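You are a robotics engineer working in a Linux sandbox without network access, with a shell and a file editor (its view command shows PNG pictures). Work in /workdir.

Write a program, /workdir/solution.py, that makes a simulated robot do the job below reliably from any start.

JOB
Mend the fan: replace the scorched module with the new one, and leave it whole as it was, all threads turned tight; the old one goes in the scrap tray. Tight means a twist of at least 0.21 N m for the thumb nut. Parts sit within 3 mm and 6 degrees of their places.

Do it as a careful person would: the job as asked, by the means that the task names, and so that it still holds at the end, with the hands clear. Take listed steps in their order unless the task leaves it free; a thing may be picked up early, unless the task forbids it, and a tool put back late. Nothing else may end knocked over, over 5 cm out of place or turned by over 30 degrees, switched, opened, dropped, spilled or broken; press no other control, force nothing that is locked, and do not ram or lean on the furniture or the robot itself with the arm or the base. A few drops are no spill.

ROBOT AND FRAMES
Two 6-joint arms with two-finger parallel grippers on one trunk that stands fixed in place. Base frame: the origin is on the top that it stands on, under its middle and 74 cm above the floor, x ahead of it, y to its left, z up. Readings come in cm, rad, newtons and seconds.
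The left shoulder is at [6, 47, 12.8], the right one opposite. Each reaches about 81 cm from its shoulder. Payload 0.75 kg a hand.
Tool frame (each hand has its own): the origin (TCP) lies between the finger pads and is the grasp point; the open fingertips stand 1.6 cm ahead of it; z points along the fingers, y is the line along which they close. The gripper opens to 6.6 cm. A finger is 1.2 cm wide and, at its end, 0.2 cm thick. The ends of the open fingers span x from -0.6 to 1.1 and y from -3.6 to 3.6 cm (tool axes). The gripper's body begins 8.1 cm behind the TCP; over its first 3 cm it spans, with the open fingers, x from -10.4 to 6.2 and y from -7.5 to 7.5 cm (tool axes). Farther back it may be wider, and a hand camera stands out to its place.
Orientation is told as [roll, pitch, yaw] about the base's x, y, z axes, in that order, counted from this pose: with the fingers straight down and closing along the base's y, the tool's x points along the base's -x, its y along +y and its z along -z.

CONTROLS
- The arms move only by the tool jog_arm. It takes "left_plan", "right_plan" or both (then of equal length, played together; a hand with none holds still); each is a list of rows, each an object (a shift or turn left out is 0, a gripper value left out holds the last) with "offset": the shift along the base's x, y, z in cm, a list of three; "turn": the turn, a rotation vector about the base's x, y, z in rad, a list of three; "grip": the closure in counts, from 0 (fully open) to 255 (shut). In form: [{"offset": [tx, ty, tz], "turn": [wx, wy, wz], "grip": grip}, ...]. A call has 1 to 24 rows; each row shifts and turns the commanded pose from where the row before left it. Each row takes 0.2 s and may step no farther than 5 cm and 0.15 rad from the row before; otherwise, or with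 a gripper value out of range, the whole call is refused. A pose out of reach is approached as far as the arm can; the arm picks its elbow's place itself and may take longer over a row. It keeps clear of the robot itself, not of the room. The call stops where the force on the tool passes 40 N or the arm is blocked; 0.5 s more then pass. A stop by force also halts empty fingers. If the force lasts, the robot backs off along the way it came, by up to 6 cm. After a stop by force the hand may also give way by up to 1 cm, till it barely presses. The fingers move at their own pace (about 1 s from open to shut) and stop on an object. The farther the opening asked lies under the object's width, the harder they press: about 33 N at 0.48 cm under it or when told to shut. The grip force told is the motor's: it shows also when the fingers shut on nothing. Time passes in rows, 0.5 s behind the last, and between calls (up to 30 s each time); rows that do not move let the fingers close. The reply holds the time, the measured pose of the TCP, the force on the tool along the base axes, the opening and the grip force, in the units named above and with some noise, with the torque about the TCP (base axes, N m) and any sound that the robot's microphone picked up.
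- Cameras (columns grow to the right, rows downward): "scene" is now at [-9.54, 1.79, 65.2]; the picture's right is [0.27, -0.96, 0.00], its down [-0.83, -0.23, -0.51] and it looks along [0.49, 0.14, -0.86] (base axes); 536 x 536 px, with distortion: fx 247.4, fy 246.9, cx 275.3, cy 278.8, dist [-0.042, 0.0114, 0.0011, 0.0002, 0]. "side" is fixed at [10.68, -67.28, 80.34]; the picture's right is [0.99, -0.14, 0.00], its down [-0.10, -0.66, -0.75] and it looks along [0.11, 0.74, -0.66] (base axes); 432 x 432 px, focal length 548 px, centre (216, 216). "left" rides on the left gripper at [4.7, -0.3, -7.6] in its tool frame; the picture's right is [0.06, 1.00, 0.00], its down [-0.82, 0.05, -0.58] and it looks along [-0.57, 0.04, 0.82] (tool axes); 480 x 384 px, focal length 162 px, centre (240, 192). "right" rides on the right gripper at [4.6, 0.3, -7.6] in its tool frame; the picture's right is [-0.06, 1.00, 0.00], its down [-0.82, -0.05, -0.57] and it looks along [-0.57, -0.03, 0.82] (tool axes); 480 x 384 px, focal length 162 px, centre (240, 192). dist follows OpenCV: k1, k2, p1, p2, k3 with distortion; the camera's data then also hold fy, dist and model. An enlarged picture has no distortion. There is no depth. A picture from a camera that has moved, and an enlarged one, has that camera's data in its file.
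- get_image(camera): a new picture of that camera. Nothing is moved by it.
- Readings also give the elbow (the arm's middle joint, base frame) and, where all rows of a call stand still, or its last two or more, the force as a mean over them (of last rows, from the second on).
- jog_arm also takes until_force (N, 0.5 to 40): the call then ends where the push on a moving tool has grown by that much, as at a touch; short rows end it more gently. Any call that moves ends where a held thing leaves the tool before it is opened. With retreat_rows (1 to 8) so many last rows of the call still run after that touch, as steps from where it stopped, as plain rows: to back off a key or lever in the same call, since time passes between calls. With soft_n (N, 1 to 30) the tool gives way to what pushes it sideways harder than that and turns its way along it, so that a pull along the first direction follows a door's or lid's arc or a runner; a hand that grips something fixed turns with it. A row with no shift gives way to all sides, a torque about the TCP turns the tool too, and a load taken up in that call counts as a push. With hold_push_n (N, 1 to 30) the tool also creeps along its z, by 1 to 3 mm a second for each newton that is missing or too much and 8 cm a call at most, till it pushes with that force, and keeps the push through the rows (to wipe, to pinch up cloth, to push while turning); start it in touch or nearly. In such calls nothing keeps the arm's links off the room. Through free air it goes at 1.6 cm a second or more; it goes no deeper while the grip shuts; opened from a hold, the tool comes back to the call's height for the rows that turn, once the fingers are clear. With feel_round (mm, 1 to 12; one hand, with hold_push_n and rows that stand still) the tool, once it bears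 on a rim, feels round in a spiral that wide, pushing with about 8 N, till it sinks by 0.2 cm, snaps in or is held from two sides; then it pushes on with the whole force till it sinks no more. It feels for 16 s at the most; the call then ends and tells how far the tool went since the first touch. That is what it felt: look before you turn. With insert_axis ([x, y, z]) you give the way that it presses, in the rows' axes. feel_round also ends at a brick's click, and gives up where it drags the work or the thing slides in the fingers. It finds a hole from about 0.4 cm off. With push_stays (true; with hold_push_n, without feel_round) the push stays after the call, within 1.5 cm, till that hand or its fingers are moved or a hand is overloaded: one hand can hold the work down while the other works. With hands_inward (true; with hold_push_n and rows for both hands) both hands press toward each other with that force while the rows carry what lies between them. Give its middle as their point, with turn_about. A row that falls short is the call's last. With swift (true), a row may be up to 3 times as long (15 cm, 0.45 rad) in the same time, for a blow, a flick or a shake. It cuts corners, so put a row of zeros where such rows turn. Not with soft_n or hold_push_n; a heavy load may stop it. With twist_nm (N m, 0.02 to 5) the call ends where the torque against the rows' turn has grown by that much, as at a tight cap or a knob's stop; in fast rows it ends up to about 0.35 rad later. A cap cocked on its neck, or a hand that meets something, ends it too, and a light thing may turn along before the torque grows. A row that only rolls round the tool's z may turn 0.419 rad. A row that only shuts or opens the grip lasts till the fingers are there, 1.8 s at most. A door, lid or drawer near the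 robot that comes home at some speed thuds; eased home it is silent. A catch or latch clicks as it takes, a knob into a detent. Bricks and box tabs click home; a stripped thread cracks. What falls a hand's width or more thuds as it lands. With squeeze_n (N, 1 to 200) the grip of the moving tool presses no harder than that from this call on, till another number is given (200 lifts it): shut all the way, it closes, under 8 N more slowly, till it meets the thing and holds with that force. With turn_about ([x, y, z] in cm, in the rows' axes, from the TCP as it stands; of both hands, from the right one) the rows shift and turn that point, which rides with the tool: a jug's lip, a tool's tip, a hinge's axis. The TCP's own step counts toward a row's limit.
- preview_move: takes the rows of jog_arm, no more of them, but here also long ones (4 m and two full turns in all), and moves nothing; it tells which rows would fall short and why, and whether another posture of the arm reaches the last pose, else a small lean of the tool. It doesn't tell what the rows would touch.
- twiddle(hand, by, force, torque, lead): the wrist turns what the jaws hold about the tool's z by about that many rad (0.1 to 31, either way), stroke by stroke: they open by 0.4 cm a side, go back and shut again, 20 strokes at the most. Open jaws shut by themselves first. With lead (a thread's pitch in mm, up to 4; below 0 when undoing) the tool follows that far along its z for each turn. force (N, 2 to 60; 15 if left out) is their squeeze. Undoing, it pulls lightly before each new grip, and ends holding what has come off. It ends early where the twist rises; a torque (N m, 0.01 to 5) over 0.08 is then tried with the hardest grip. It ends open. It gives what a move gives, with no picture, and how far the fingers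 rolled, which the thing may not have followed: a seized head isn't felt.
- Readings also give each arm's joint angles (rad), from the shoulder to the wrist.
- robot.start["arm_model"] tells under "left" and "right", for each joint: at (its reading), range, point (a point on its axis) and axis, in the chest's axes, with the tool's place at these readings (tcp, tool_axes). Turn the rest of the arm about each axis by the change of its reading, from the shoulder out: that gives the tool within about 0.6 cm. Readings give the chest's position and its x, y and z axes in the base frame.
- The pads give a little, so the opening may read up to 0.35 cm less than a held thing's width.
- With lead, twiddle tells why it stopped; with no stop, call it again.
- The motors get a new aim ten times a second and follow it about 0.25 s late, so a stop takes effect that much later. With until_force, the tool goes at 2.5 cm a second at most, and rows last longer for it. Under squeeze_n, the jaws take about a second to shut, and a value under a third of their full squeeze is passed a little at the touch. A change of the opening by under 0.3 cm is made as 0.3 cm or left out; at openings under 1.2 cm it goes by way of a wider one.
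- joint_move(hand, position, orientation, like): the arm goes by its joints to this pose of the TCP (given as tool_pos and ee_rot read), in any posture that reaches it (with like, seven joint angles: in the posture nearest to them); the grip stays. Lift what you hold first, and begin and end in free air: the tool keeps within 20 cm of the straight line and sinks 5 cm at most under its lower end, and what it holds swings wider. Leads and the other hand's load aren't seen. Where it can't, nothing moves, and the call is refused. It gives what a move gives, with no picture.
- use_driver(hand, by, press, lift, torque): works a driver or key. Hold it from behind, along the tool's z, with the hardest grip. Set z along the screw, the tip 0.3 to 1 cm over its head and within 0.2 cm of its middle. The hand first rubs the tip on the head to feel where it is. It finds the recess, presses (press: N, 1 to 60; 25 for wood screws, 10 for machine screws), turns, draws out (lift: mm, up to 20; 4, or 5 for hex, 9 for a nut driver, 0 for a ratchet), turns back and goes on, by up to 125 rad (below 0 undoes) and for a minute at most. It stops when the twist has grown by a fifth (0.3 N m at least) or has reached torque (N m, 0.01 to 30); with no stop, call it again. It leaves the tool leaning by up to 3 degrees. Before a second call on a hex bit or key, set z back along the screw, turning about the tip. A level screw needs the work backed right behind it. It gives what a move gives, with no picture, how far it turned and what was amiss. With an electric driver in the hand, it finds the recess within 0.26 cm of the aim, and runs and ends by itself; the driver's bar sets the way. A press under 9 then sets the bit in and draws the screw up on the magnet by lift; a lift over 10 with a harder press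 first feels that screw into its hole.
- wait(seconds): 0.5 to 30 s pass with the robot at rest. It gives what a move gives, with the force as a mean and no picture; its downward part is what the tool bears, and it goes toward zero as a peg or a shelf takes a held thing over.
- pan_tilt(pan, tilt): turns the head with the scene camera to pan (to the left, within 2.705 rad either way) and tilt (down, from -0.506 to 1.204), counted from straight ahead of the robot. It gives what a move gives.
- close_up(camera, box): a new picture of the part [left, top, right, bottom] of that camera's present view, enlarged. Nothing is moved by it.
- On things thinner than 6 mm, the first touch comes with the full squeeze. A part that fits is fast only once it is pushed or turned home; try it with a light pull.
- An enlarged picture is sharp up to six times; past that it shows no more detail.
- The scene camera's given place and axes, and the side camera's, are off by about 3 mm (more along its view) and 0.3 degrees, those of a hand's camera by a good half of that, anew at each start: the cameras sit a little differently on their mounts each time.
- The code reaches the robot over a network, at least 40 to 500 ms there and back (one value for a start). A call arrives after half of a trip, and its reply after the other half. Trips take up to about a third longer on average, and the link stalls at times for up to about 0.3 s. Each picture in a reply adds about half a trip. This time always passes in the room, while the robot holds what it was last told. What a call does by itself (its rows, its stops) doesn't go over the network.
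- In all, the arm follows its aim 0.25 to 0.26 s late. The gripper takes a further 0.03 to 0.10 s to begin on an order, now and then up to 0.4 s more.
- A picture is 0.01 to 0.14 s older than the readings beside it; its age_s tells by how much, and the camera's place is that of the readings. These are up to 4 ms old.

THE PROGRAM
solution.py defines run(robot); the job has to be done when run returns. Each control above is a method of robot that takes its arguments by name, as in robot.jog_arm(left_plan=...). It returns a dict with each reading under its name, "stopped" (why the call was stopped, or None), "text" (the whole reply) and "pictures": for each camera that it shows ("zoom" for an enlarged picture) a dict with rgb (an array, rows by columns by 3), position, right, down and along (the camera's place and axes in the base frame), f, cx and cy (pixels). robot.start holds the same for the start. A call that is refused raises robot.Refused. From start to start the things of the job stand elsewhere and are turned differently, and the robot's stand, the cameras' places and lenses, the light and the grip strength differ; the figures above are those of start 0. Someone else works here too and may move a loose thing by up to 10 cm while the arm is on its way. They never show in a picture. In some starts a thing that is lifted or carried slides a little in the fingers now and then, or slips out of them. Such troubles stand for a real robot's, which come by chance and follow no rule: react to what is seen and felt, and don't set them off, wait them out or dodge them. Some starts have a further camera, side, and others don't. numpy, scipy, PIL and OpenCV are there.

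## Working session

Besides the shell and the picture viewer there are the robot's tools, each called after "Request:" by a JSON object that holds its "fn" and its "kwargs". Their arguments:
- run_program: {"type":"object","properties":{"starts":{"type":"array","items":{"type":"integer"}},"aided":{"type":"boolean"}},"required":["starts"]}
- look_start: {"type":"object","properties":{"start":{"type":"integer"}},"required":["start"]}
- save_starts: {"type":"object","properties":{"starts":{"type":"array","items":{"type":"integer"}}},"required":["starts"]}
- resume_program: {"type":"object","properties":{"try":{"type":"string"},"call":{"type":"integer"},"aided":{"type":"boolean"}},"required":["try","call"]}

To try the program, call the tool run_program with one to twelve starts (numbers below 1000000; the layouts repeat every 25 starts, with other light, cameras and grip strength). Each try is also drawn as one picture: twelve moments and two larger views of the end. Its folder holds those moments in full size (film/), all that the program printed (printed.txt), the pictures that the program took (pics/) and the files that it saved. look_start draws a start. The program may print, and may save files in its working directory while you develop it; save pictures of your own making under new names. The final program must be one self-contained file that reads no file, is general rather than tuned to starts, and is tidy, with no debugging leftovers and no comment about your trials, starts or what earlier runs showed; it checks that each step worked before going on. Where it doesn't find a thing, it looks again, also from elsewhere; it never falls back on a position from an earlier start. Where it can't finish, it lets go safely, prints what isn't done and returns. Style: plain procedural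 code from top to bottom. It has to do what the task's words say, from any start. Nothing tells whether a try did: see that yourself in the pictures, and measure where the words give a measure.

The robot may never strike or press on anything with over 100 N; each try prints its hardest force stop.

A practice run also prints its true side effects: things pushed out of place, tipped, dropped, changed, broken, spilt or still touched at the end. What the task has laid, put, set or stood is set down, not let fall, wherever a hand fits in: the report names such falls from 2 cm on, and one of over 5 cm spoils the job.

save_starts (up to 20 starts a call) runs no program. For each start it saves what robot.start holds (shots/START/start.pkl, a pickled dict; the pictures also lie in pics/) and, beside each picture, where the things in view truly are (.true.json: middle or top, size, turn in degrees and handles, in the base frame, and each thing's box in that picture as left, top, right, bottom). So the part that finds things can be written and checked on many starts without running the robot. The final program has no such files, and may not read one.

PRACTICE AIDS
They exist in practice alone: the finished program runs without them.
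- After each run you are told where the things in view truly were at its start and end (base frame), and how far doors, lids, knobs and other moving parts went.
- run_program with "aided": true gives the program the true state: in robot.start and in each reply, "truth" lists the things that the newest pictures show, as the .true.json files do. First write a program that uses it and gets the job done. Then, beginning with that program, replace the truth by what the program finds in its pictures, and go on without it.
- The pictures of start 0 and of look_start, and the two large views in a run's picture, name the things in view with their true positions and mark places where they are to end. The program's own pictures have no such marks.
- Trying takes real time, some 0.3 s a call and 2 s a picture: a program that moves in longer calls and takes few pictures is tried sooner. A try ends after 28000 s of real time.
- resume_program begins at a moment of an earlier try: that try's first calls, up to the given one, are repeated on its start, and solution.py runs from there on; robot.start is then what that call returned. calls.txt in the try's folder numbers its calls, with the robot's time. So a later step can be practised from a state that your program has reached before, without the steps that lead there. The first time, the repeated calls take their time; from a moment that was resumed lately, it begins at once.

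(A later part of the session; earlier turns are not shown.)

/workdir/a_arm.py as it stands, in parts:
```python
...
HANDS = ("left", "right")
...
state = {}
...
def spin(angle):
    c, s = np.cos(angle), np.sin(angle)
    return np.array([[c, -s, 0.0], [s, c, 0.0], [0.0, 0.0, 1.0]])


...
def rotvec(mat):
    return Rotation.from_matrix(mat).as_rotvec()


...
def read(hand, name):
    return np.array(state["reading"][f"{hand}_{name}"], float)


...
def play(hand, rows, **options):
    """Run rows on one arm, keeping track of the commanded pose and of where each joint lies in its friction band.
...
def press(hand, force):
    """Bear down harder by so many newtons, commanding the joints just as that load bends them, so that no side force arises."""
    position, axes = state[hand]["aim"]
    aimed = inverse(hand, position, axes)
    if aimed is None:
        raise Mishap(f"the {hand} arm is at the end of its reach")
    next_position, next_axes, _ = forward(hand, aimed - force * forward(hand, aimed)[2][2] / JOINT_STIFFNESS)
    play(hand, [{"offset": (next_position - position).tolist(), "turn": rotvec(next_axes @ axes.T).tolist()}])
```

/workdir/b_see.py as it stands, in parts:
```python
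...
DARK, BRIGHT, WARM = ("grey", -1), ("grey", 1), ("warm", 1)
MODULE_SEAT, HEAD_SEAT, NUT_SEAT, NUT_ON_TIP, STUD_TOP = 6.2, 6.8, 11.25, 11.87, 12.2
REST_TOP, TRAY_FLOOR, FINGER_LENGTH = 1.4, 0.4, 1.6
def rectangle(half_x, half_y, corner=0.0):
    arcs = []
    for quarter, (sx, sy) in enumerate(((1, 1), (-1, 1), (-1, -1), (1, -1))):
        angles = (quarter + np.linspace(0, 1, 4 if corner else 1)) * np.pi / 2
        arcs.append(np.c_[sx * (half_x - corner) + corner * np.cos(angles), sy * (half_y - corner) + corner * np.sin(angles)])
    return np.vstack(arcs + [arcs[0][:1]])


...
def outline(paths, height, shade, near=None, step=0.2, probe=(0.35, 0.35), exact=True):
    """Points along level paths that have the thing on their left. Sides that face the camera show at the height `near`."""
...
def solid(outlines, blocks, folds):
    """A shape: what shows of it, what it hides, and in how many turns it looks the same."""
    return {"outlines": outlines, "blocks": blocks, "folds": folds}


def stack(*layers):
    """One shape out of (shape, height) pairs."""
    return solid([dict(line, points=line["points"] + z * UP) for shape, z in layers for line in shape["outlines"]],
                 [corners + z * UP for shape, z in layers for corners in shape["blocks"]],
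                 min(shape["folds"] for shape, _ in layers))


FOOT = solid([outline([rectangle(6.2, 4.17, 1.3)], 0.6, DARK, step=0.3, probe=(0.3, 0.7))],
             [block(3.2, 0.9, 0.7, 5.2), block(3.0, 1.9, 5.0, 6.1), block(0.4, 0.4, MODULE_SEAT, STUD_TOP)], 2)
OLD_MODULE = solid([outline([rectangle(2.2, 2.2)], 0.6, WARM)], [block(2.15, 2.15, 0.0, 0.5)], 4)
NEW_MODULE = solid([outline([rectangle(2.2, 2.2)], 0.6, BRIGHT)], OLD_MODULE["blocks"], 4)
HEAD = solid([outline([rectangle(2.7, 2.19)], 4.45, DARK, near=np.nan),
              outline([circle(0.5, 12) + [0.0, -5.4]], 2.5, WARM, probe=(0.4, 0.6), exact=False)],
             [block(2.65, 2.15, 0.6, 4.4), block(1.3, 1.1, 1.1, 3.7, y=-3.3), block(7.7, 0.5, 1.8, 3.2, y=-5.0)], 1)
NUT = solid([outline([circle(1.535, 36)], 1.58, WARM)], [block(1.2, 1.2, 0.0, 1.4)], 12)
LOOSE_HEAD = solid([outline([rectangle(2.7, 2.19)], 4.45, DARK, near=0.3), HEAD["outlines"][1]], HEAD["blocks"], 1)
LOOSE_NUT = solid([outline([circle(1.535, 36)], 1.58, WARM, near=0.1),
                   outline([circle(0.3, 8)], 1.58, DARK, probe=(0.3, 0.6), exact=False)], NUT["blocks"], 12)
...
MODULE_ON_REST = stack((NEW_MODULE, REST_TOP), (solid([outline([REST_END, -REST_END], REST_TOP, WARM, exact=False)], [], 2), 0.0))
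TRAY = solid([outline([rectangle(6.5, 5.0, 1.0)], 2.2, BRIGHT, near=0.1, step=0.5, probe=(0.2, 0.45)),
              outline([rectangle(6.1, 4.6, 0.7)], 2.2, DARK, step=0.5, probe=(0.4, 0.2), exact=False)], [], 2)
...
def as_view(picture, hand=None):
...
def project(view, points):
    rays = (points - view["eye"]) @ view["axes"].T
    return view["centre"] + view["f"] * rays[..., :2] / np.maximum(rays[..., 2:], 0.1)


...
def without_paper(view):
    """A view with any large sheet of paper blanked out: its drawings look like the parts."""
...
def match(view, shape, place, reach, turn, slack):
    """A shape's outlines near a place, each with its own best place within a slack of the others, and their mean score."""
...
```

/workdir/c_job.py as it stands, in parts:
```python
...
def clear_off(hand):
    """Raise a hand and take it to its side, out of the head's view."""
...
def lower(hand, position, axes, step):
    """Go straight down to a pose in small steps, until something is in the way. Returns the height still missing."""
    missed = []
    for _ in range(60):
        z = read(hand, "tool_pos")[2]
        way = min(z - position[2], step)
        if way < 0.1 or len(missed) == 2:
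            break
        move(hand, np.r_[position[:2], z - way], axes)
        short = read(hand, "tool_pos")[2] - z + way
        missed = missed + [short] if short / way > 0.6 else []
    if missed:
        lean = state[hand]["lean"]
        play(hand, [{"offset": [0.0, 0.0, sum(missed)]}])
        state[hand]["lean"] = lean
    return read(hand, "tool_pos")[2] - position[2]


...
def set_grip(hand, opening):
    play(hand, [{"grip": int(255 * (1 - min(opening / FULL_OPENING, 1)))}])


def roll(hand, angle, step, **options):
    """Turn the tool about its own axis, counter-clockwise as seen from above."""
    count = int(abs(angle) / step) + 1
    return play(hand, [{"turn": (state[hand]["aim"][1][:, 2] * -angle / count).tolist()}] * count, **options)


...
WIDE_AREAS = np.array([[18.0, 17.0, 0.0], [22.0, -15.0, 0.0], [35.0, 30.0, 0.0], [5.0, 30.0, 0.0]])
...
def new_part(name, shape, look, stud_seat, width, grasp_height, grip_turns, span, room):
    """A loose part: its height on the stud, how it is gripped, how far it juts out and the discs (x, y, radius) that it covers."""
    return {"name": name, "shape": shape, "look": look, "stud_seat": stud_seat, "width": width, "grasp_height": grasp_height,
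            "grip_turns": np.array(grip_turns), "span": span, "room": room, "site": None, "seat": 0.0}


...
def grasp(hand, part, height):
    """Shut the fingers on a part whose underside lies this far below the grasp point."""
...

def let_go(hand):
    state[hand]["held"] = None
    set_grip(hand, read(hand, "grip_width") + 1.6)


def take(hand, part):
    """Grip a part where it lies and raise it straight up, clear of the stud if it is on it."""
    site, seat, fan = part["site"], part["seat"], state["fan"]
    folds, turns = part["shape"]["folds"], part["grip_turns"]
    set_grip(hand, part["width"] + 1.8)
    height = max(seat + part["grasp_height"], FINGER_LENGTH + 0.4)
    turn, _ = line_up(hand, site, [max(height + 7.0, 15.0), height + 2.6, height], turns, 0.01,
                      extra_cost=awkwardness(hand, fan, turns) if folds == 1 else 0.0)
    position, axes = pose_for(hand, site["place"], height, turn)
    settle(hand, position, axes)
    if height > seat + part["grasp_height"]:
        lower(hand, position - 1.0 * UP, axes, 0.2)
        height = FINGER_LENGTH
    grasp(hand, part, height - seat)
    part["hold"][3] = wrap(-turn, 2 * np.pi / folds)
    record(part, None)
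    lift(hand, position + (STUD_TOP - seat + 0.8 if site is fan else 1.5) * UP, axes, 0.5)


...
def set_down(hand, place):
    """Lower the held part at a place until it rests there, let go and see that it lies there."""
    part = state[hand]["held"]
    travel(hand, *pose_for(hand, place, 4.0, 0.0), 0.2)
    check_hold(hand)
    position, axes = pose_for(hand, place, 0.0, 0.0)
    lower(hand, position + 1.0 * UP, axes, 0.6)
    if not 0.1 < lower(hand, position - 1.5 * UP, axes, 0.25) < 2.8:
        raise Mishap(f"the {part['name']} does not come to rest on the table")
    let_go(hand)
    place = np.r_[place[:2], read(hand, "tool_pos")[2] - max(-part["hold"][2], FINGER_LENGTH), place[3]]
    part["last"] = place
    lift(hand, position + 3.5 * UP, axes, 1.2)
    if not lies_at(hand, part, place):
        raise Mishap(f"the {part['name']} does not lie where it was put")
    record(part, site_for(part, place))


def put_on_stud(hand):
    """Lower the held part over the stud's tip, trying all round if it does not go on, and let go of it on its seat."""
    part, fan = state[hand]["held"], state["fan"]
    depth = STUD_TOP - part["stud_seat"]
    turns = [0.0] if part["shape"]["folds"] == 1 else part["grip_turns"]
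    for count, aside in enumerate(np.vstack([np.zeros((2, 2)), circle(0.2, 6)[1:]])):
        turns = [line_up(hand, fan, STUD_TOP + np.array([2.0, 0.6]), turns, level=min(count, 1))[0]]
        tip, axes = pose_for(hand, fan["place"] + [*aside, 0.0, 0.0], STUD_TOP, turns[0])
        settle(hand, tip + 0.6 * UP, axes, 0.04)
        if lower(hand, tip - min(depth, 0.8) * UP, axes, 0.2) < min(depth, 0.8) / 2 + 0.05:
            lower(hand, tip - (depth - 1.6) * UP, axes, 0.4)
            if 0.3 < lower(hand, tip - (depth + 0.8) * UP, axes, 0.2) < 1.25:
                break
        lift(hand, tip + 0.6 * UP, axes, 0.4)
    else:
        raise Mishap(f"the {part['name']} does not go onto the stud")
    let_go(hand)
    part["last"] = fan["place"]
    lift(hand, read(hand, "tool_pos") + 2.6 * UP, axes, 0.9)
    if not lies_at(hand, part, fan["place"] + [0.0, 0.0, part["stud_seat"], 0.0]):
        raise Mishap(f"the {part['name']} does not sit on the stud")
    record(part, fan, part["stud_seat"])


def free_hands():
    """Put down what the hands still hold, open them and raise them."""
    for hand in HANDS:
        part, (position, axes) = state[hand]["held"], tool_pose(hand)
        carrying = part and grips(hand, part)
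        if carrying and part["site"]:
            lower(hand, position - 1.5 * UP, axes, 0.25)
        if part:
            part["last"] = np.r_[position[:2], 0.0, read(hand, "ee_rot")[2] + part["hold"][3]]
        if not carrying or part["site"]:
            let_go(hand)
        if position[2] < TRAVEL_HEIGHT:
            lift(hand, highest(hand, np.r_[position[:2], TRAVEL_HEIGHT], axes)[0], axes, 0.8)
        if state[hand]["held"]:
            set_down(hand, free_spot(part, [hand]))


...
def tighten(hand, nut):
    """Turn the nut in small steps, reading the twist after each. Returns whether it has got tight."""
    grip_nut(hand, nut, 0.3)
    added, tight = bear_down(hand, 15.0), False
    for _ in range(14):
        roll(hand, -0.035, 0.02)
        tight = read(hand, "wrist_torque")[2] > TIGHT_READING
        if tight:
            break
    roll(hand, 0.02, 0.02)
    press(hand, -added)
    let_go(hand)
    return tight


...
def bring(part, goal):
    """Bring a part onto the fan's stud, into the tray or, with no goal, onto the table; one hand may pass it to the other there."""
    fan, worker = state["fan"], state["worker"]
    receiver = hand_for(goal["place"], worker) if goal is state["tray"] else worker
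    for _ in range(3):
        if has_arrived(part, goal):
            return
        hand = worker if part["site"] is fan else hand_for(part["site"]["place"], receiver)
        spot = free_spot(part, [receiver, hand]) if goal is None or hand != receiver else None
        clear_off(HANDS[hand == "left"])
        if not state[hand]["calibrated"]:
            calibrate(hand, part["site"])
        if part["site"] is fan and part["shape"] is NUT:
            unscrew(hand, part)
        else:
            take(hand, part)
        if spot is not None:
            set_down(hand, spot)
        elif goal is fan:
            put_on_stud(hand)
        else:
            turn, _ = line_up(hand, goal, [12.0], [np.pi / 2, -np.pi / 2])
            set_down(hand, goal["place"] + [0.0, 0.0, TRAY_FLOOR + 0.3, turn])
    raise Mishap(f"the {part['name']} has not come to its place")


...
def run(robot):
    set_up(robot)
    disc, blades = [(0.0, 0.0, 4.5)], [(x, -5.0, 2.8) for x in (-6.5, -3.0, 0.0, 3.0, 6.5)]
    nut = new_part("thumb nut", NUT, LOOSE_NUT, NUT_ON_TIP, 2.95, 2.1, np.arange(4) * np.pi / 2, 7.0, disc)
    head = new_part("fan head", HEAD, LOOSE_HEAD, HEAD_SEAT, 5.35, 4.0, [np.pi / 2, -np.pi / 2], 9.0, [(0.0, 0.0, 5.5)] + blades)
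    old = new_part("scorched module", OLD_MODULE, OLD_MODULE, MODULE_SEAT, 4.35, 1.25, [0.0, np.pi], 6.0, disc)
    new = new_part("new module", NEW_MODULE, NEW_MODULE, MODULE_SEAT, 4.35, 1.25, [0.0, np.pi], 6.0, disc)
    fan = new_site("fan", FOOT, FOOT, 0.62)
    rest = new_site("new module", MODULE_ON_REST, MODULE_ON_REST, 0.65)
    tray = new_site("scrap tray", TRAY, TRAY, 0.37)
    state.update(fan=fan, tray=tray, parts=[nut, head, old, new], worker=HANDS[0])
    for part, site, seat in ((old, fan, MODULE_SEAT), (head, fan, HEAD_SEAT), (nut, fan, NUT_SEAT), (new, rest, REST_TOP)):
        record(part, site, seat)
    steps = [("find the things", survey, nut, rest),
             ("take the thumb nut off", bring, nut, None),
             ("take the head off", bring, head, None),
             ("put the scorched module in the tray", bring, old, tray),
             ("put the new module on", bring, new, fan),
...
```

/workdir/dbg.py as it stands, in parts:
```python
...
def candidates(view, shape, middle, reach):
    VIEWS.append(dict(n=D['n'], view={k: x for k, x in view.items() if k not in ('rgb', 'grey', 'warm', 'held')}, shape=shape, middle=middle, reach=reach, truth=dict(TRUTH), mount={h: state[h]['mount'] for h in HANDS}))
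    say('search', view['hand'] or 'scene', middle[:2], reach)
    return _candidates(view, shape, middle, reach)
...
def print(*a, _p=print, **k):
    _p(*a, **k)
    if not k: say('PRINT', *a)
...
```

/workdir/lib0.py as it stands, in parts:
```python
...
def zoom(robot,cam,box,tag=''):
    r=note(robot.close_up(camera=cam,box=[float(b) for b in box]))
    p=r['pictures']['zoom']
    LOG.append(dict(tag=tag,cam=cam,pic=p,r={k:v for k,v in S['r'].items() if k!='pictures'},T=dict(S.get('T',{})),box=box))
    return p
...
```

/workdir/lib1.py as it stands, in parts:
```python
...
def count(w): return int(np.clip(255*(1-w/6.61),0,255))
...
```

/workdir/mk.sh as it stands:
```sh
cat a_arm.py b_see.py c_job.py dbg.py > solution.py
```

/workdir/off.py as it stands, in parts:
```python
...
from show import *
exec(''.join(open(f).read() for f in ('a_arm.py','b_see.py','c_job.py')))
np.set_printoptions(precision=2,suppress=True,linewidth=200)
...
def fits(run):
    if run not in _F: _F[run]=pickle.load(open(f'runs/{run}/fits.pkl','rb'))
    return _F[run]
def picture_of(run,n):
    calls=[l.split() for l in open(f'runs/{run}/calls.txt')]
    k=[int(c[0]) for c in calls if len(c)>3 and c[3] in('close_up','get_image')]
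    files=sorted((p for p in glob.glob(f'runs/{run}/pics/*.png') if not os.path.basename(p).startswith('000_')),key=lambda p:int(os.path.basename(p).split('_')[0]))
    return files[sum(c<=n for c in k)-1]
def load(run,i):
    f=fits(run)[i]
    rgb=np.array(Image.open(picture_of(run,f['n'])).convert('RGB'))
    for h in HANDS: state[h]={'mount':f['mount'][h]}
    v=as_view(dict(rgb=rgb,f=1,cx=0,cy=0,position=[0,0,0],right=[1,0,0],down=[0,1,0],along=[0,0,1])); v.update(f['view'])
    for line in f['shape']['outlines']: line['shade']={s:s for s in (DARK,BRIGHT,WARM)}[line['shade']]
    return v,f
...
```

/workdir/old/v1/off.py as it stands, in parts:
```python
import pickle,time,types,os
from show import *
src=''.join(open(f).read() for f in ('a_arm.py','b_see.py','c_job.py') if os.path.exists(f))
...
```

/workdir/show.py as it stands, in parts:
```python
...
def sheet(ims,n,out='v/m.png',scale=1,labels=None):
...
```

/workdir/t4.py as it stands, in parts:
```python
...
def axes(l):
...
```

```bash
cd /workdir && python - <<'E'
c=open('c_job.py').read()
def rep(a,b,n=1):
    global c
    assert c.count(a)==n,(a,c.count(a))
    c=c.replace(a,b)
rep('''def let_go(hand):
    state[hand]["held"] = None
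''','''def let_go(hand):
    part, state[hand]["held"] = state[hand]["held"], None
    if part:
        part["last"] = np.r_[read(hand, "tool_pos")[:2], 0.0, 0.0]
''')
rep('''    part["last"] = place
''','')
rep('''    part["last"] = fan["place"]
''','')
rep('''        if part:
            part["last"] = np.r_[position[:2], 0.0, read(hand, "ee_rot")[2] + part["hold"][3]]
''','')
rep('''    set_grip(hand, part["width"] + 1.8)
    height = max''','''    if site is not fan:
        part.update(site=None, last=site["place"])
    set_grip(hand, part["width"] + 1.8)
    height = max''')
rep('''        height = FINGER_LENGTH
    grasp(hand, part, height - seat)
''','''    grasp(hand, part, read(hand, "tool_pos")[2] - site["place"][2] - seat)
''')
rep('''    roll(hand, 0.02, 0.02)
''','')
rep('''clear_off(HANDS[hand == "left"])''','''clear_off("right" if hand == "left" else "left")''')
rep('''"site": None, "seat": 0.0}''','''"site": None, "seat": 0.0, "last": None}''')
open('c_job.py','w').write(c)
a=open('a_arm.py').read()
a=a.replace('''    play(hand, [{"offset": (next_position - position).tolist(), "turn": rotvec(next_axes @ axes.T).tolist()}])
''','''    lean = state[hand]["lean"]
    play(hand, [{"offset": (next_position - position).tolist(), "turn": rotvec(next_axes @ axes.T).tolist()}])
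    state[hand]["lean"] = lean
''')
open('a_arm.py','w').write(a)
E
cat > tfind.py <<'E'
from off import *
import json,sys
from multiprocessing import Pool
FAN=stack((FOOT,0.),(HEAD,HEAD_SEAT),(NUT,NUT_SEAT))
def truth0(s):
    T={}
    for f in glob.glob(f'shots/{s%25}/pics/*.true.json'):
        d=json.load(open(f))
        for t in (d if isinstance(d,list) else d.get('things',[])): T[t['name']]=t
    return T
def one(a):
    run,n,T=a
    p=picture_of(run,n); j=json.load(open(p[:-4]+'.json')); j['rgb']=np.array(Image.open(p).convert('RGB'))
    v=without_paper(as_view(j)); out=[]
    things=[]
    c=lambda k:np.array(T[k]['centre'])
    if n<4: things=[('fan',FAN,c('stove fan foot')),('rest',MODULE_ON_REST,c('new module')),('tray',TRAY,c('scrap tray'))]
    else:
        if c('thumb nut')[2]<1: things.append(('nut',LOOSE_NUT,c('thumb nut')))
        if c('stove fan head')[2]<3:
            things.append(('head',LOOSE_HEAD,c('stove fan head')+spin(np.radians(T['stove fan head']['yaw']))@[0,1.75,0]))
            things.append(('foot',FOOT if c('new module')[2]<3 else stack((FOOT,0.),(NEW_MODULE,MODULE_SEAT)),c('stove fan foot')))
        if c('scorched module')[2]<1: things.append(('old',OLD_MODULE,c('scorched module')))
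    for name,shape,at in things:
        px=project(v,np.r_[at[:2],0.][None])[0]
        if not (20<px).all() or not (px<515).all(): continue
        t=time.process_time()
        middle,reach=(WIDE_AREAS[0],30.) if n<4 else (np.r_[at[:2]+[5,-6],0.],13.)
        found=sorted([match(v,shape,q,.6,.1,0.) for q in candidates(v,shape,middle,reach)],key=lambda e:-e[2])
        out.append(f"{name} "+' '.join(f"{np.hypot(*(e[1][0][:2]-at[:2])):.1f}:{e[2]:.2f}" for e in found[:2])+f" {time.process_time()-t:.0f}s")
    return f'{run[:3]}_{run[9:]} {n} '+' | '.join(out)
if __name__=='__main__':
    items=[]
    for pat in sys.argv[1:]:
      for path in sorted(glob.glob(f'runs/{pat}')):
        run=os.path.basename(path); calls=[l.split() for l in open(path+'/calls.txt')]
        ns=[int(c[0]) for c,p in zip(calls[2:],calls) if c[3]=='close_up' and p[3]=='pan_tilt']
        items.append((run,3,truth0(int(run[9:]))))
        if os.path.exists(path+'/fits.pkl'):
            F=fits(run); last=-99; k=0
            for n in ns:
                prev=[f for f in F if f['n']>n]
                if n>100 and prev and n-last>60 and k<3: items.append((run,n,prev[0]['truth'])); last=n; k+=1
    for r in Pool(2).map(one,items): print(r)
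E
OMP_NUM_THREADS=1 python tfind.py '015_*' '017_*' '018_*'
```

```text
015_0 3 fan 0.2:0.88 7.3:0.46 1s | rest 0.0:0.94 27.8:0.45 0s | tray 0.1:0.61 20.0:0.32 0s
015_1 3 fan 0.5:0.93 23.2:0.45 1s | rest 0.1:0.96 19.1:0.39 0s | tray 0.2:0.55 17.1:0.30 0s
015_11 3 fan 0.6:0.98 5.4:0.44 1s | rest 0.5:0.97 22.1:0.52 0s | tray 24.3:0.35 22.1:0.32 0s
015_12 3 fan 0.4:0.89 8.1:0.51 1s | rest 0.5:0.97 22.7:0.46 0s | tray 1.5:0.37 19.7:0.33 0s
015_15 3 fan 0.3:0.97 6.0:0.43 1s | rest 0.4:0.97 22.8:0.48 0s | tray 0.5:0.60 23.7:0.35 0s
015_16 3 fan 0.2:0.99 5.1:0.46 1s | rest 0.1:0.98 21.9:0.47 0s | tray 0.6:0.57 23.5:0.29 0s
015_19 3 fan 0.1:0.82 4.1:0.43 1s | rest 0.0:0.96 17.0:0.49 0s | tray 0.4:0.56 27.9:0.32 0s
015_2 3 fan 0.7:0.97 4.8:0.52 1s | rest 0.6:0.96 23.8:0.53 0s | tray 0.8:0.59 13.8:0.32 0s
015_22 3 fan 0.5:0.99 6.2:0.52 1s | rest 0.5:0.90 19.2:0.48 0s | tray 0.7:0.53 3.6:0.30 0s
015_23 3 fan 0.4:0.98 3.8:0.44 1s | rest 0.2:0.93 18.1:0.45 0s | tray 0.4:0.65 23.1:0.42 0s
015_3 3 fan 0.2:0.97 4.0:0.46 1s | rest 0.2:0.95 19.7:0.44 0s | tray 0.6:0.56 20.2:0.42 0s
015_5 3 fan 0.4:0.93 6.8:0.50 1s | rest 0.3:0.97 15.3:0.47 0s | tray 1.4:0.37 21.2:0.31 0s
017_0 3 fan 0.3:0.89 7.1:0.45 1s | rest 0.0:0.94 27.7:0.43 0s | tray 0.1:0.66 20.0:0.34 0s
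017_16 3 fan 0.3:0.99 5.1:0.46 1s | rest 0.1:0.98 21.7:0.48 0s | tray 0.7:0.58 23.5:0.31 0s
017_2 3 fan 0.6:0.96 5.0:0.55 1s | rest 0.5:0.96 24.0:0.54 0s | tray 0.8:0.59 19.5:0.34 0s
017_7 3 
017_7 224 
018_0 3 fan 0.4:0.89 7.1:0.44 1s | rest 0.0:0.94 27.7:0.43 0s | tray 0.1:0.65 20.0:0.34 0s
018_0 240 nut 0.2:0.98 16.0:0.67 0s
018_16 3 fan 0.3:0.99 5.1:0.46 1s | rest 0.1:0.98 21.7:0.48 0s | tray 0.7:0.57 23.5:0.31 0s
018_16 232 nut 0.5:0.99 18.6:0.50 0s
018_16 438 nut 0.4:0.99 12.1:0.66 0s | head 0.5:0.88 5.7:0.65 0s | old 0.3:0.59 4.7:0.48 0s
018_16 504 nut 0.4:0.99 12.1:0.67 0s | head 0.5:0.86 5.7:0.65 0s | old 4.6:0.48 7.9:0.47 0s
018_4 3 fan 6.9:0.56 4.3:0.24 0s | tray 20.1:0.38 26.5:0.27 0s
018_7 3 fan 2.8:0.36 9.5:0.34 0s | rest 24.2:0.46 17.6:0.45 0s
018_7 245 nut 0.2:1.00 14.2:0.66 0s
018_7 492 nut 0.2:1.00 19.3:0.53 0s | head 0.2:0.96 5.7:0.65 0s | foot 0.2:0.96 5.9:0.42 0s | old 0.0:0.55 4.0:0.50 0s
```

```bash
cd /workdir && head -8 runs/018_start7/calls.txt | tr '\n' ';'; python - <<'E'
from off import *
import json
ims=[]
for r in ('015_start11','015_start12','015_start5','018_start4'):
    p=picture_of(r,3); j=json.load(open(p[:-4]+'.json')); j['rgb']=np.array(Image.open(p).convert('RGB'))
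    v=without_paper(as_view(j)); im=j['rgb'].copy(); im[np.isnan(v['grey']),1]//=2; ims.append(im)
sheet(ims,4,scale=.85)
E
```

```text
1 1.2 s jog_arm;2 3.0 s jog_arm;3 4.4 s pan_tilt;4 4.7 s get_image;5 5.0 s close_up;6 6.9 s pan_tilt;7 7.1 s get_image;8 7.4 s close_up;
```

View /workdir/v/m.png

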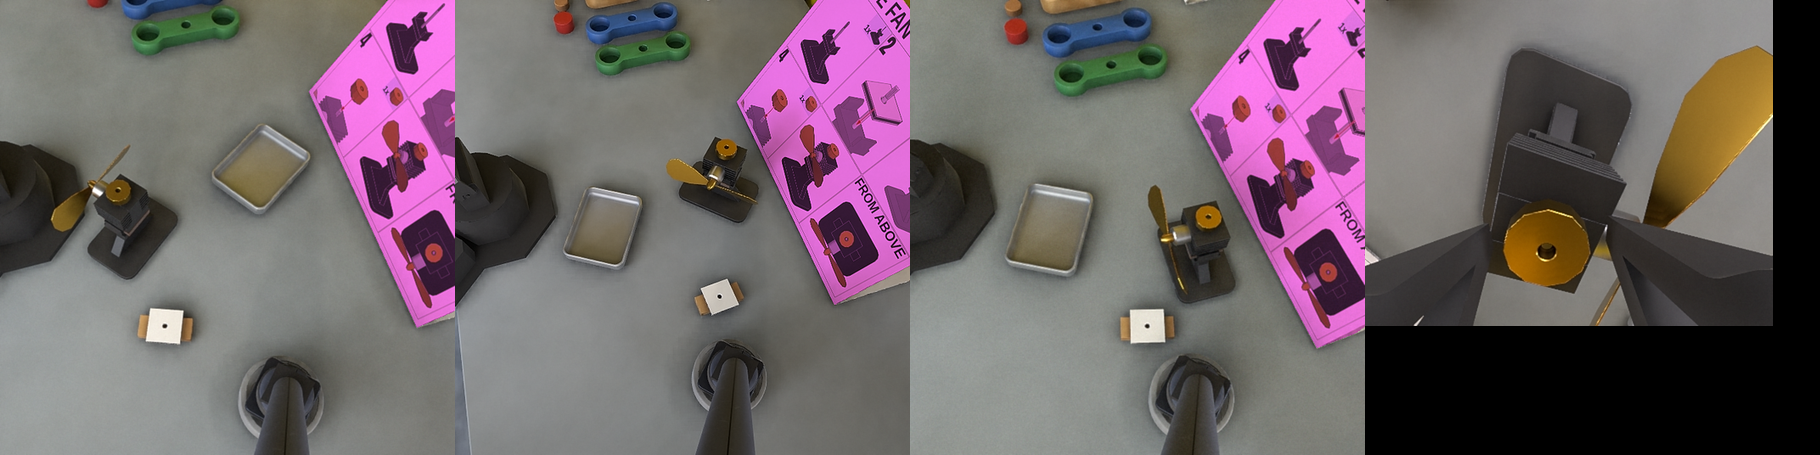

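```bash
cd /workdir && cat > ttray.py <<'E'
from tfind import *
V={'now':TRAY,
'top':solid([outline([rectangle(6.5,5.0,1.0)],2.2,BRIGHT,step=.5,probe=(.2,.45)),TRAY['outlines'][1]],[],2),
'top+base':solid([outline([rectangle(6.5,5.0,1.0)],2.2,BRIGHT,step=.5,probe=(.2,.5)),outline([rectangle(6.1,4.6,.7)],2.2,DARK,step=.5,probe=(.9,.2),exact=False)],[],2),
'deep':solid([outline([rectangle(6.5,5.0,1.0)],2.2,BRIGHT,near=1.2,step=.5,probe=(.25,.7)),outline([rectangle(6.1,4.6,.7)],2.2,DARK,step=.5,probe=(1.2,.2),exact=False)],[],2),
}
def one(run):
    calls=[l.split() for l in open(f'runs/{run}/calls.txt')]
    n=[int(c[0]) for c in calls if c[3]=='close_up'][0]
    p=sorted(glob.glob(f'runs/{run}/pics/*zoom.png'))[0]; j=json.load(open(p[:-4]+'.json')); j['rgb']=np.array(Image.open(p).convert('RGB'))
    v=without_paper(as_view(j)); at=np.array(truth0(int(run[9:]))['scrap tray']['centre']); out=[]
    for k,shape in V.items():
        found=sorted([match(v,shape,q,.6,.1,0.) for q in candidates(v,shape,WIDE_AREAS[0],30.)],key=lambda e:-e[2])
        out.append(f"{k} "+' '.join(f"{np.hypot(*(e[1][0][:2]-at[:2])):4.1f}:{e[2]:.2f}" for e in found[:2]))
    return f'{run[9:]:>2} '+' | '.join(out)
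if __name__=='__main__':
    for r in Pool(2).map(one,[os.path.basename(p) for p in sorted(glob.glob('runs/015_*'))+['018_start4','018_start7']]): print(r)
E
OMP_NUM_THREADS=1 python ttray.py
```

```text
 0 now  0.1:0.61 20.0:0.32 | top  0.1:0.75 19.9:0.28 | top+base  0.3:0.68 19.7:0.35 | deep  0.2:0.69 24.5:0.41
 1 now  0.2:0.55 17.1:0.30 | top  0.2:0.70 14.9:0.32 | top+base  0.2:0.62 12.6:0.35 | deep  0.2:0.60 18.2:0.38
11 now 24.3:0.35 22.1:0.32 | top  0.9:0.73 22.1:0.30 | top+base  1.1:0.64 22.3:0.35 | deep  2.8:0.46 27.8:0.37
12 now  1.5:0.37 19.7:0.33 | top  0.8:0.62 19.8:0.30 | top+base  1.0:0.57 19.8:0.37 | deep  0.8:0.51 19.8:0.39
15 now  0.5:0.60 23.7:0.35 | top  0.5:0.75 23.8:0.33 | top+base  0.5:0.75 23.2:0.42 | deep  0.5:0.68 23.1:0.44
16 now  0.6:0.57 23.5:0.29 | top  0.6:0.75 23.3:0.27 | top+base  0.6:0.69 24.3:0.38 | deep  0.6:0.64 24.2:0.42
19 now  0.4:0.56 27.9:0.32 | top  0.4:0.79  9.4:0.32 | top+base  0.4:0.76  9.3:0.38 | deep  0.4:0.70  9.9:0.42
 2 now  0.8:0.59 13.8:0.32 | top  0.7:0.71  5.2:0.37 | top+base  0.7:0.78  5.3:0.48 | deep  0.8:0.79  5.2:0.48
22 now  0.7:0.53  3.6:0.30 | top  0.7:0.72  4.7:0.32 | top+base  0.7:0.78 27.8:0.39 | deep  0.7:0.73 27.9:0.43
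23 now  0.4:0.65 23.1:0.42 | top  0.3:0.75 23.1:0.41 | top+base  0.2:0.75 23.1:0.46 | deep  0.3:0.72 23.3:0.50
 3 now  0.6:0.56 20.2:0.42 | top  0.4:0.67 20.1:0.39 | top+base  0.4:0.71 20.5:0.46 | deep  0.6:0.70 20.6:0.48
 5 now  1.4:0.37 21.2:0.31 | top  0.5:0.62 21.2:0.28 | top+base  0.6:0.54 21.1:0.34 | deep  0.5:0.47 36.1:0.39
 4 now  0.1:0.51 23.9:0.32 | top  0.3:0.67 27.6:0.32 | top+base  0.5:0.76 24.2:0.38 | deep  0.3:0.79  3.6:0.44
 7 now  0.3:0.61 28.2:0.30 | top  0.4:0.75 28.1:0.27 | top+base  0.4:0.75 28.1:0.35 | deep  0.4:0.70 27.8:0.40
```

```bash
cd /workdir && sed -i 's/2.2, BRIGHT, near=0.1, step=0.5/2.2, BRIGHT, step=0.5/' b_see.py && sed -i 's/TRAY, TRAY, 0.37/TRAY, TRAY, 0.47/' c_job.py && sh mk.sh && python -c "import solution"
```

```text
(no output)
```

Request:
{"fn": "run_program", "kwargs": {"starts": [0,4,7,16,36,49,28,44], "aided": true}}

```text
start 0: the program ran to its end; ended at 1262 s after 997 calls; force stops 1, the hardest at 57 N; side effects: none; picture: runs/020_start0/film.png
truly, at the start (base frame, cm): stove fan foot middle [30.6, 17.6, 6.1], turned -104.0 degrees; new module middle [13.4, 6.2, 1.7], turned -118.0 degrees; stove fan head middle [28.9, 18.0, 9.0], turned -104.0 degrees; thumb nut middle [30.6, 17.6, 12.0], turned -104.0 degrees; scrap top [13.3, 28.8, 0.4], turned -146.0 degrees; left curio cabinet left door middle [50.7, -62.7, 26.0], turned to 0.0 degrees (shut 0.0, open 100.0); green swivel arm middle [49.1, 42.1, 1.2], turned -45.0 degrees; scrap tray middle [13.3, 28.8, 1.1], turned -146.0 degrees; stove fan leaflet middle [36.7, -8.6, 13.3], turned -134.0 degrees; blue swivel arm middle [55.5, 48.4, 1.2], turned -45.0 degrees; tower knob middle [48.7, 61.0, 1.2], turned -135.0 degrees
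truly, at the end (base frame, cm): stove fan foot middle [30.5, 18.2, 6.1], turned -103.0 degrees; new module middle [30.5, 18.1, 6.5], turned 167.0 degrees; stove fan head middle [28.8, 18.5, 9.0], turned -103.0 degrees; thumb nut middle [29.5, 18.8, 12.4], turned 55.0 degrees; scorched module middle [14.5, 26.7, 0.7], turned -55.0 degrees; scrap top [12.8, 28.4, 0.4], turned -146.0 degrees; left curio cabinet left door middle [50.7, -62.7, 26.0], turned to 0.0 degrees (shut 0.0, open 100.0); green swivel arm middle [49.1, 42.1, 1.2], turned -45.0 degrees; scrap tray middle [12.8, 28.4, 1.1], turned -146.0 degrees; tower knob middle [48.7, 61.0, 1.2], turned -135.0 degrees; blue swivel arm middle [55.5, 48.4, 1.2], turned -45.0 degrees; stove fan leaflet middle [36.7, -8.6, 13.3], turned -134.0 degrees; dog biscuit middle [53.7, 65.1, 0.8], turned -135.0 degrees
truly, parts that move: left curio cabinet left door turns from 0 (shut) to 100 (open) degrees: 0 at the start, 0 to 0 on the way, 0 at the end
Trouble: stopped in row 1 (left hand): the force on the tool passed its limit at 57 N (the readings are from after the stop); the commanded pose is now the measured one
Trouble: the thumb nut does not lie where it was put
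Trouble: the scorched module does not lie where it was put
Trouble: the thumb nut does not sit on the stud
Trouble: the left arm cannot reach [ 25.9 -37.   15. ]
Trouble: the left arm cannot reach [ 25.9 -37.   15. ]
Trouble: the left arm cannot reach [ 27.6 -38.6  15. ]
Trouble: the left arm cannot reach [ 26. -37.  15.]
Trouble: the left arm cannot reach [48.4  4.8 15. ]
Not done: put the thumb nut back; tighten the thumb nut; stand the fan in its place; check the mended fan

start 4: the program ran to its end; ended at 4388 s after 2660 calls; force stops 0; side effects: none; picture: runs/020_start4/film.png
truly, at the start (base frame, cm): stove fan foot middle [32.8, 0.0, 6.1], turned -140.0 degrees; new module middle [32.2, -13.6, 1.7], turned -92.0 degrees; stove fan head middle [31.7, 1.3, 9.0], turned -140.0 degrees; thumb nut middle [32.8, 0.0, 12.0], turned -140.0 degrees; scorched module middle [32.8, 0.0, 6.5], turned -140.0 degrees; scrap top [28.5, 23.5, 0.4], turned -83.0 degrees; module rest middle [32.2, -13.6, 0.7], turned -92.0 degrees; scrap tray middle [28.5, 23.5, 1.1], turned -83.0 degrees; stove fan leaflet middle [60.5, 13.9, 13.3], turned -92.0 degrees; green swivel arm middle [35.0, 44.5, 1.2], turned 0.0 degrees
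truly, at the end (base frame, cm): stove fan foot middle [24.6, -13.2, 6.1], turned -49.0 degrees; new module middle [32.7, -16.5, 1.7], turned -54.0 degrees; stove fan head middle [23.3, -14.3, 9.0], turned -49.0 degrees; thumb nut middle [24.6, -13.2, 12.6], turned -160.0 degrees; scorched module middle [24.6, -13.1, 6.5], turned -48.0 degrees; scrap top [28.5, 23.5, 0.4], turned -83.0 degrees; green swivel arm middle [35.0, 44.5, 1.2], turned 0.0 degrees; blue swivel arm middle [35.0, 53.5, 1.2], turned 0.0 degrees; tower knob middle [21.3, 57.6, 1.2], turned -90.0 degrees; scrap tray middle [28.5, 23.5, 1.1], turned -83.0 degrees; module rest middle [32.7, -16.6, 0.7], turned -53.0 degrees; treat tower board middle [35.5, 75.0, 6.4], turned -90.0 degrees
Trouble: the thumb nut does not come off
Trouble: the thumb nut does not come off
Trouble: the thumb nut does not come off
Trouble: the thumb nut does not come off
Trouble: the thumb nut does not come off
Trouble: the thumb nut does not come off
Not done: take the thumb nut off; take the head off; put the scorched module in the tray; put the new module on; put the head back; put the thumb nut back; tighten the thumb nut; stand the fan in its place; check the mended fan

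start 7: the program ran to its end; ended at 1249 s after 976 calls; force stops 5, the hardest at 56 N; side effects: none; picture: runs/020_start7/film.png
truly, at the start (base frame, cm): stove fan foot middle [22.8, 7.6, 6.1], turned -165.0 degrees; new module middle [9.3, 12.3, 1.7], turned -145.0 degrees; stove fan head middle [22.4, 9.3, 9.0], turned -165.0 degrees; thumb nut middle [22.8, 7.6, 12.0], turned -165.0 degrees; scrap top [26.3, 35.7, 0.4], turned -137.0 degrees; scrap tray middle [26.3, 35.7, 1.1], turned -137.0 degrees; green swivel arm middle [49.1, 42.1, 1.2], turned -45.0 degrees; left curio cabinet left door middle [50.7, -62.7, 26.0], turned to 0.0 degrees (shut 0.0, open 100.0); blue swivel arm middle [55.5, 48.4, 1.2], turned -45.0 degrees; model car middle [55.5, -52.7, 9.0], turned 120.0 degrees; tower knob middle [48.7, 61.0, 1.2], turned -135.0 degrees; module rest middle [9.3, 12.3, 0.7], turned -145.0 degrees; stove fan leaflet middle [38.4, -4.9, 13.3], turned -134.0 degrees; dog biscuit middle [53.7, 65.1, 0.8], turned -135.0 degrees
truly, at the end (base frame, cm): stove fan foot middle [22.9, 7.3, 6.1], turned -166.0 degrees; new module middle [22.9, 7.3, 6.5], turned -77.0 degrees; stove fan head middle [22.5, 8.9, 9.0], turned -167.0 degrees; thumb nut middle [22.9, 7.3, 12.0], turned -108.0 degrees; scorched module middle [25.9, 35.4, 0.7], turned 134.0 degrees; scrap top [25.4, 34.9, 0.4], turned -137.0 degrees; left curio cabinet left door middle [50.7, -62.7, 26.0], turned to 0.0 degrees (shut 0.0, open 100.0); scrap tray middle [25.4, 34.9, 1.1], turned -137.0 degrees; green swivel arm middle [49.1, 42.1, 1.2], turned -45.0 degrees; model car middle [55.5, -52.7, 9.0], turned 120.0 degrees; tower knob middle [48.7, 61.0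, 1.2], turned -135.0 degrees; blue swivel arm middle [55.5, 48.4, 1.2], turned -45.0 degrees; dog biscuit middle [53.7, 65.1, 0.8], turned -135.0 degrees; stove fan leaflet middle [38.4, -4.9, 13.3], turned -134.0 degrees
truly, parts that move: left curio cabinet left door turns from 0 (shut) to 100 (open) degrees: 0 at the start, 0 to 0 on the way, 0 at the end
Trouble: stopped in row 1 (left hand): the force on the tool passed its limit at 40 N (the readings are from after the stop); the commanded pose is now the measured one
Trouble: stopped in row 1 (left hand): the force on the tool passed its limit at 40 N (the readings are from after the stop); the commanded pose is now the measured one
Trouble: stopped in row 1 (left hand): the force on the tool passed its limit at 43 N (the readings are from after the stop); the commanded pose is now the measured one
Trouble: stopped in row 1 (left hand): the force on the tool passed its limit at 40 N (the readings are from after the stop); the commanded pose is now the measured one
Trouble: stopped in row 1 (left hand): the force on the tool passed its limit at 56 N (the readings are from after the stop); the commanded pose is now the measured one

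start 16: the program ran to its end; ended at 1135 s after 761 calls; force stops 0; side effects: none; picture: runs/020_start16/film.png
truly, at the start (base frame, cm): stove fan foot middle [11.0, 24.0, 6.1], turned -165.0 degrees; new module middle [0.0, 13.7, 1.7], turned -135.0 degrees; stove fan head middle [10.5, 25.7, 9.0], turned -165.0 degrees; thumb nut middle [11.0, 24.0, 12.0], turned -165.0 degrees; scrap top [33.7, 25.9, 0.4], turned -161.0 degrees; left curio cabinet left door middle [50.7, -62.7, 26.0], turned to 0.0 degrees (shut 0.0, open 100.0); scrap tray middle [33.7, 25.9, 1.1], turned -161.0 degrees; green swivel arm middle [49.1, 42.1, 1.2], turned -45.0 degrees; stove fan leaflet middle [21.2, -6.9, 13.3], turned -137.0 degrees
truly, at the end (base frame, cm): stove fan foot middle [10.6, 24.5, 6.1], turned -165.0 degrees; new module middle [10.6, 24.5, 6.5], turned 105.0 degrees; stove fan head middle [10.2, 26.2, 9.0], turned -166.0 degrees; thumb nut middle [10.6, 24.5, 12.0], turned -14.0 degrees; scorched module middle [33.1, 25.7, 0.7], turned -72.0 degrees; scrap top [33.2, 25.8, 0.4], turned -161.0 degrees; left curio cabinet left door middle [50.7, -62.7, 26.0], turned to 0.0 degrees (shut 0.0, open 100.0); scrap tray middle [33.2, 25.8, 1.1], turned -161.0 degrees; green swivel arm middle [49.1, 42.1, 1.2], turned -45.0 degrees; tower knob middle [48.7, 61.0, 1.2], turned -135.0 degrees; blue swivel arm middle [55.5, 48.4, 1.2], turned -45.0 degrees; stove fan leaflet middle [21.2, -6.9, 13.3], turned -137.0 degrees; dog biscuit middle [53.7, 65.1, 0.8], turned -135.0 degrees
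truly, parts that move: left curio cabinet left door turns from 0 (shut) to 100 (open) degrees: 0 at the start, 0 to 0 on the way, 0 at the end

start 36: the program ran to its end; ended at 888 s after 773 calls; force stops 0; side effects: none; picture: runs/020_start36/film.png
truly, at the start (base frame, cm): stove fan foot middle [10.9, 28.7, 6.1], turned 174.0 degrees; new module middle [1.2, 17.2, 1.7], turned -155.0 degrees; stove fan head middle [11.1, 30.4, 9.0], turned 174.0 degrees; thumb nut middle [10.9, 28.7, 12.0], turned 174.0 degrees; scrap top [29.6, 17.4, 0.4], turned 169.0 degrees; left curio cabinet left door middle [50.7, -62.7, 26.0], turned to 0.0 degrees (shut 0.0, open 100.0); green swivel arm middle [49.1, 42.1, 1.2], turned -45.0 degrees; scrap tray middle [29.6, 17.4, 1.1], turned 169.0 degrees; blue swivel arm middle [55.5, 48.4, 1.2], turned -45.0 degrees; model car middle [55.5, -52.7, 9.0], turned 120.0 degrees; tower knob middle [48.7, 61.0, 1.2], turned -135.0 degrees; dog biscuit middle [53.7, 65.1, 0.8], turned -135.0 degrees
truly, at the end (base frame, cm): stove fan foot middle [11.0, 28.6, 6.1], turned 175.0 degrees; new module middle [11.0, 28.6, 6.5], turned -95.0 degrees; stove fan head middle [11.1, 30.3, 9.0], turned 174.0 degrees; thumb nut middle [11.0, 28.6, 12.0], turned -51.0 degrees; scorched module middle [29.9, 17.3, 0.7], turned 79.0 degrees; scrap top [29.9, 17.4, 0.4], turned 169.0 degrees; left curio cabinet left door middle [50.7, -62.7, 26.0], turned to 0.0 degrees (shut 0.0, open 100.0); green swivel arm middle [49.1, 42.1, 1.2], turned -45.0 degrees; model car middle [55.5, -52.7, 9.0], turned 120.0 degrees; tower knob middle [48.7, 61.0, 1.2], turned -135.0 degrees; scrap tray middle [29.9, 17.4, 1.1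], turned 169.0 degrees; blue swivel arm middle [55.5, 48.4, 1.2], turned -45.0 degrees; dog biscuit middle [53.7, 65.1, 0.8], turned -135.0 degrees
truly, parts that move: left curio cabinet left door turns from 0 (shut) to 100 (open) degrees: 0 at the start, 0 to 0 on the way, 0 at the end

start 49: the program ran to its end; ended at 1112 s after 814 calls; force stops 0; side effects: none; picture: runs/020_start49/film.png
truly, at the start (base frame, cm): stove fan foot middle [22.2, 2.1, 6.1], turned -163.0 degrees; new module middle [10.0, 7.0, 1.7], turned -138.0 degrees; stove fan head middle [21.7, 3.8, 9.0], turned -163.0 degrees; thumb nut middle [22.2, 2.1, 12.0], turned -163.0 degrees; scorched module middle [22.2, 2.1, 6.5], turned -163.0 degrees; scrap top [27.7, 25.9, 0.4], turned -151.0 degrees; scrap tray middle [27.7, 25.9, 1.1], turned -151.0 degrees; left curio cabinet left door middle [50.7, -62.7, 26.0], turned to 0.0 degrees (shut 0.0, open 100.0); green swivel arm middle [49.1, 42.1, 1.2], turned -45.0 degrees; stove fan leaflet middle [38.3, -7.2, 13.3], turned -135.0 degrees; module rest middle [10.0, 7.0, 0.7], turned -138.0 degrees; blue swivel arm middle [55.5, 48.4, 1.2], turned -45.0 degrees
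truly, at the end (base frame, cm): stove fan foot middle [22.0, 2.9, 6.1], turned -171.0 degrees; new module middle [22.1, 2.8, 6.5], turned -81.0 degrees; stove fan head middle [21.8, 4.6, 9.0], turned -171.0 degrees; thumb nut middle [22.0, 2.9, 12.0], turned -34.0 degrees; scorched module middle [27.6, 26.0, 0.7], turned 120.0 degrees; scrap top [27.3, 25.7, 0.4], turned -151.0 degrees; left curio cabinet left door middle [50.7, -62.7, 26.0], turned to 0.0 degrees (shut 0.0, open 100.0); scrap tray middle [27.3, 25.7, 1.1], turned -151.0 degrees; green swivel arm middle [49.1, 42.1, 1.2], turned -45.0 degrees; tower knob middle [48.7, 61.0, 1.2], turned -135.0 degrees; blue swivel arm middle [55.5, 48.4, 1.2], turned -45.0 degrees; stove fan leaflet middle [38.3, -7.2, 13.3], turned -135.0 degrees
truly, parts that move: left curio cabinet left door turns from 0 (shut) to 100 (open) degrees: 0 at the start, 0 to 0 on the way, 0 at the end

start 28: the program ran to its end; ended at 609 s after 456 calls; force stops 1, the hardest at 44 N; side effects: sf module is still touched; picture: runs/020_start28/film.png
truly, at the start (base frame, cm): stove fan foot middle [10.1, 20.5, 6.1], turned -145.0 degrees; new module middle [5.9, 7.3, 1.7], turned -119.0 degrees; stove fan head middle [9.1, 21.9, 9.0], turned -145.0 degrees; thumb nut middle [10.1, 20.5, 12.0], turned -145.0 degrees; scrap top [23.2, 34.3, 0.4], turned -117.0 degrees; left curio cabinet left door middle [50.7, -62.7, 26.0], turned to 0.0 degrees (shut 0.0, open 100.0); scrap tray middle [23.2, 34.3, 1.1], turned -117.0 degrees; green swivel arm middle [49.1, 42.1, 1.2], turned -45.0 degrees; model car middle [55.5, -52.7, 9.0], turned 120.0 degrees; blue swivel arm middle [55.5, 48.4, 1.2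], turned -45.0 degrees; left cabinet third shelf left car rear wheel middle [58.4, -57.6, 7.4], turned to 0.0 degrees (shut 0.0, open 360.0); stove fan leaflet middle [28.7, -0.3, 13.3], turned -132.0 degrees; tower knob middle [48.7, 61.0, 1.2], turned -135.0 degrees
truly, at the end (base frame, cm): stove fan foot middle [10.4, 20.3, 6.1], turned -144.0 degrees; new module middle [4.8, 5.0, 1.1], turned -121.0 degrees; stove fan head middle [27.0, 59.2, 2.2], turned 35.0 degrees; thumb nut middle [30.0, 47.5, 0.8], turned 89.0 degrees; scorched module middle [23.0, 33.6, 0.7], turned -27.0 degrees; scrap top [23.2, 33.6, 0.4], turned -117.0 degrees; module rest middle [6.0, 7.5, 0.7], turned -120.0 degrees; stove fan leaflet middle [28.7, -0.3, 13.3], turned -132.0 degrees; left curio cabinet left door middle [50.7, -62.7, 26.0], turned to 0.0 degrees (shut 0.0, open 100.0); scrap tray middle [23.2, 33.6, 1.1], turned -117.0 degrees; model car middle [55.5, -52.7, 9.0], turned 120.0 degrees; left cabinet third shelf left car rear wheel middle [58.4, -57.6, 7.4], turned to 0.0 degrees (shut 0.0, open 360.0)
truly, parts that move: left curio cabinet left door turns from 0 (shut) to 100 (open) degrees: 0 at the start, 0 to 0 on the way, 0 at the end; left cabinet third shelf left car rear wheel turns from 0 (shut) to 360 (open) degrees: 0 at the start, 0 to 0 on the way, 0 at the end
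Trouble: the fingers have missed the new module
Trouble: stopped in row 3 (left hand): the force on the tool passed its limit at 44 N (the readings are from after the stop); the commanded pose is now the measured one
Trouble: the left arm cannot reach [5.  5.5 2. ]
Trouble: the left arm cannot reach [5.  8.7 4.1]
Trouble: the left arm cannot reach [5.1 8.8 4.1]
Trouble: the left arm cannot reach [5.1 8.8 4.1]
Not done: put the new module on; put the head back; put the thumb nut back; tighten the thumb nut; stand the fan in its place; check the mended fan
Trouble: the left arm cannot reach [5.1 8.8 4.1]
Trouble: the left arm cannot reach [5.1 8.8 4.1]
Trouble: the left arm cannot reach [5.1 8.8 4.1]
Trouble: the left arm cannot reach [5.1 8.8 4.1]
Trouble: the left arm cannot reach [5.1 8.8 4.1]
Trouble: the left arm cannot reach [5.1 8.8 4.1]
Trouble: the left arm cannot reach [ 5.1  8.8 31. ]
Trouble: the left arm cannot reach [5.1 8.8 4.1]
Trouble: the left arm cannot reach [5.1 8.8 4.1]
Trouble: the left arm cannot reach [5.1 8.8 4.1]
Trouble: the left arm cannot reach [5.1 8.8 4.1]
Trouble: the left arm cannot reach [5.1 8.8 4.1]

start 44: the program ran to its end; ended at 1131 s after 979 calls; force stops 2, the hardest at 42 N; side effects: none; picture: runs/020_start44/film.png
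truly, at the start (base frame, cm): stove fan foot middle [22.5, 3.8, 6.1], turned -157.0 degrees; new module middle [9.8, 7.3, 1.7], turned -132.0 degrees; stove fan head middle [21.8, 5.4, 9.0], turned -157.0 degrees; thumb nut middle [22.5, 3.8, 12.0], turned -157.0 degrees; scorched module middle [22.5, 3.8, 6.5], turned -157.0 degrees; scrap top [13.0, 30.3, 0.4], turned -157.0 degrees; green swivel arm middle [49.1, 42.1, 1.2], turned -45.0 degrees; left curio cabinet left door middle [50.7, -62.7, 26.0], turned to 0.0 degrees (shut 0.0, open 100.0); blue swivel arm middle [55.5, 48.4, 1.2], turned -45.0 degrees; tower knob middle [48.7, 61.0, 1.2], turned -135.0 degrees; scrap tray middle [13.0, 30.3, 1.1], turned -157.0 degrees; dog biscuit middle [53.7, 65.1, 0.8], turned -135.0 degrees
truly, at the end (base frame, cm): stove fan foot middle [21.1, 4.8, 6.1], turned -167.0 degrees; new module middle [21.1, 4.8, 6.5], turned 103.0 degrees; stove fan head middle [20.6, 6.5, 9.0], turned -167.0 degrees; thumb nut middle [21.1, 4.8, 12.0], turned -39.0 degrees; scorched module middle [12.7, 30.1, 0.7], turned -67.0 degrees; scrap top [12.5, 30.1, 0.4], turned -157.0 degrees; left curio cabinet left door middle [50.7, -62.7, 26.0], turned to 0.0 degrees (shut 0.0, open 100.0); green swivel arm middle [49.1, 42.1, 1.2], turned -45.0 degrees; scrap tray middle [12.5, 30.1, 1.1], turned -157.0 degrees; tower knob middle [48.7, 61.0, 1.2], turned -135.0 degrees; blue swivel arm middle [55.5, 48.4, 1.2], turned -45.0 degrees
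truly, parts that move: left curio cabinet left door turns from 0 (shut) to 100 (open) degrees: 0 at the start, 0 to 0 on the way, 0 at the end
Trouble: stopped in row 1 (left hand): the force on the tool passed its limit at 42 N (the readings are from after the stop); the commanded pose is now the measured one
Trouble: stopped in row 1 (left hand): the force on the tool passed its limit at 40 N (the readings are from after the stop); the commanded pose is now the measured one
```

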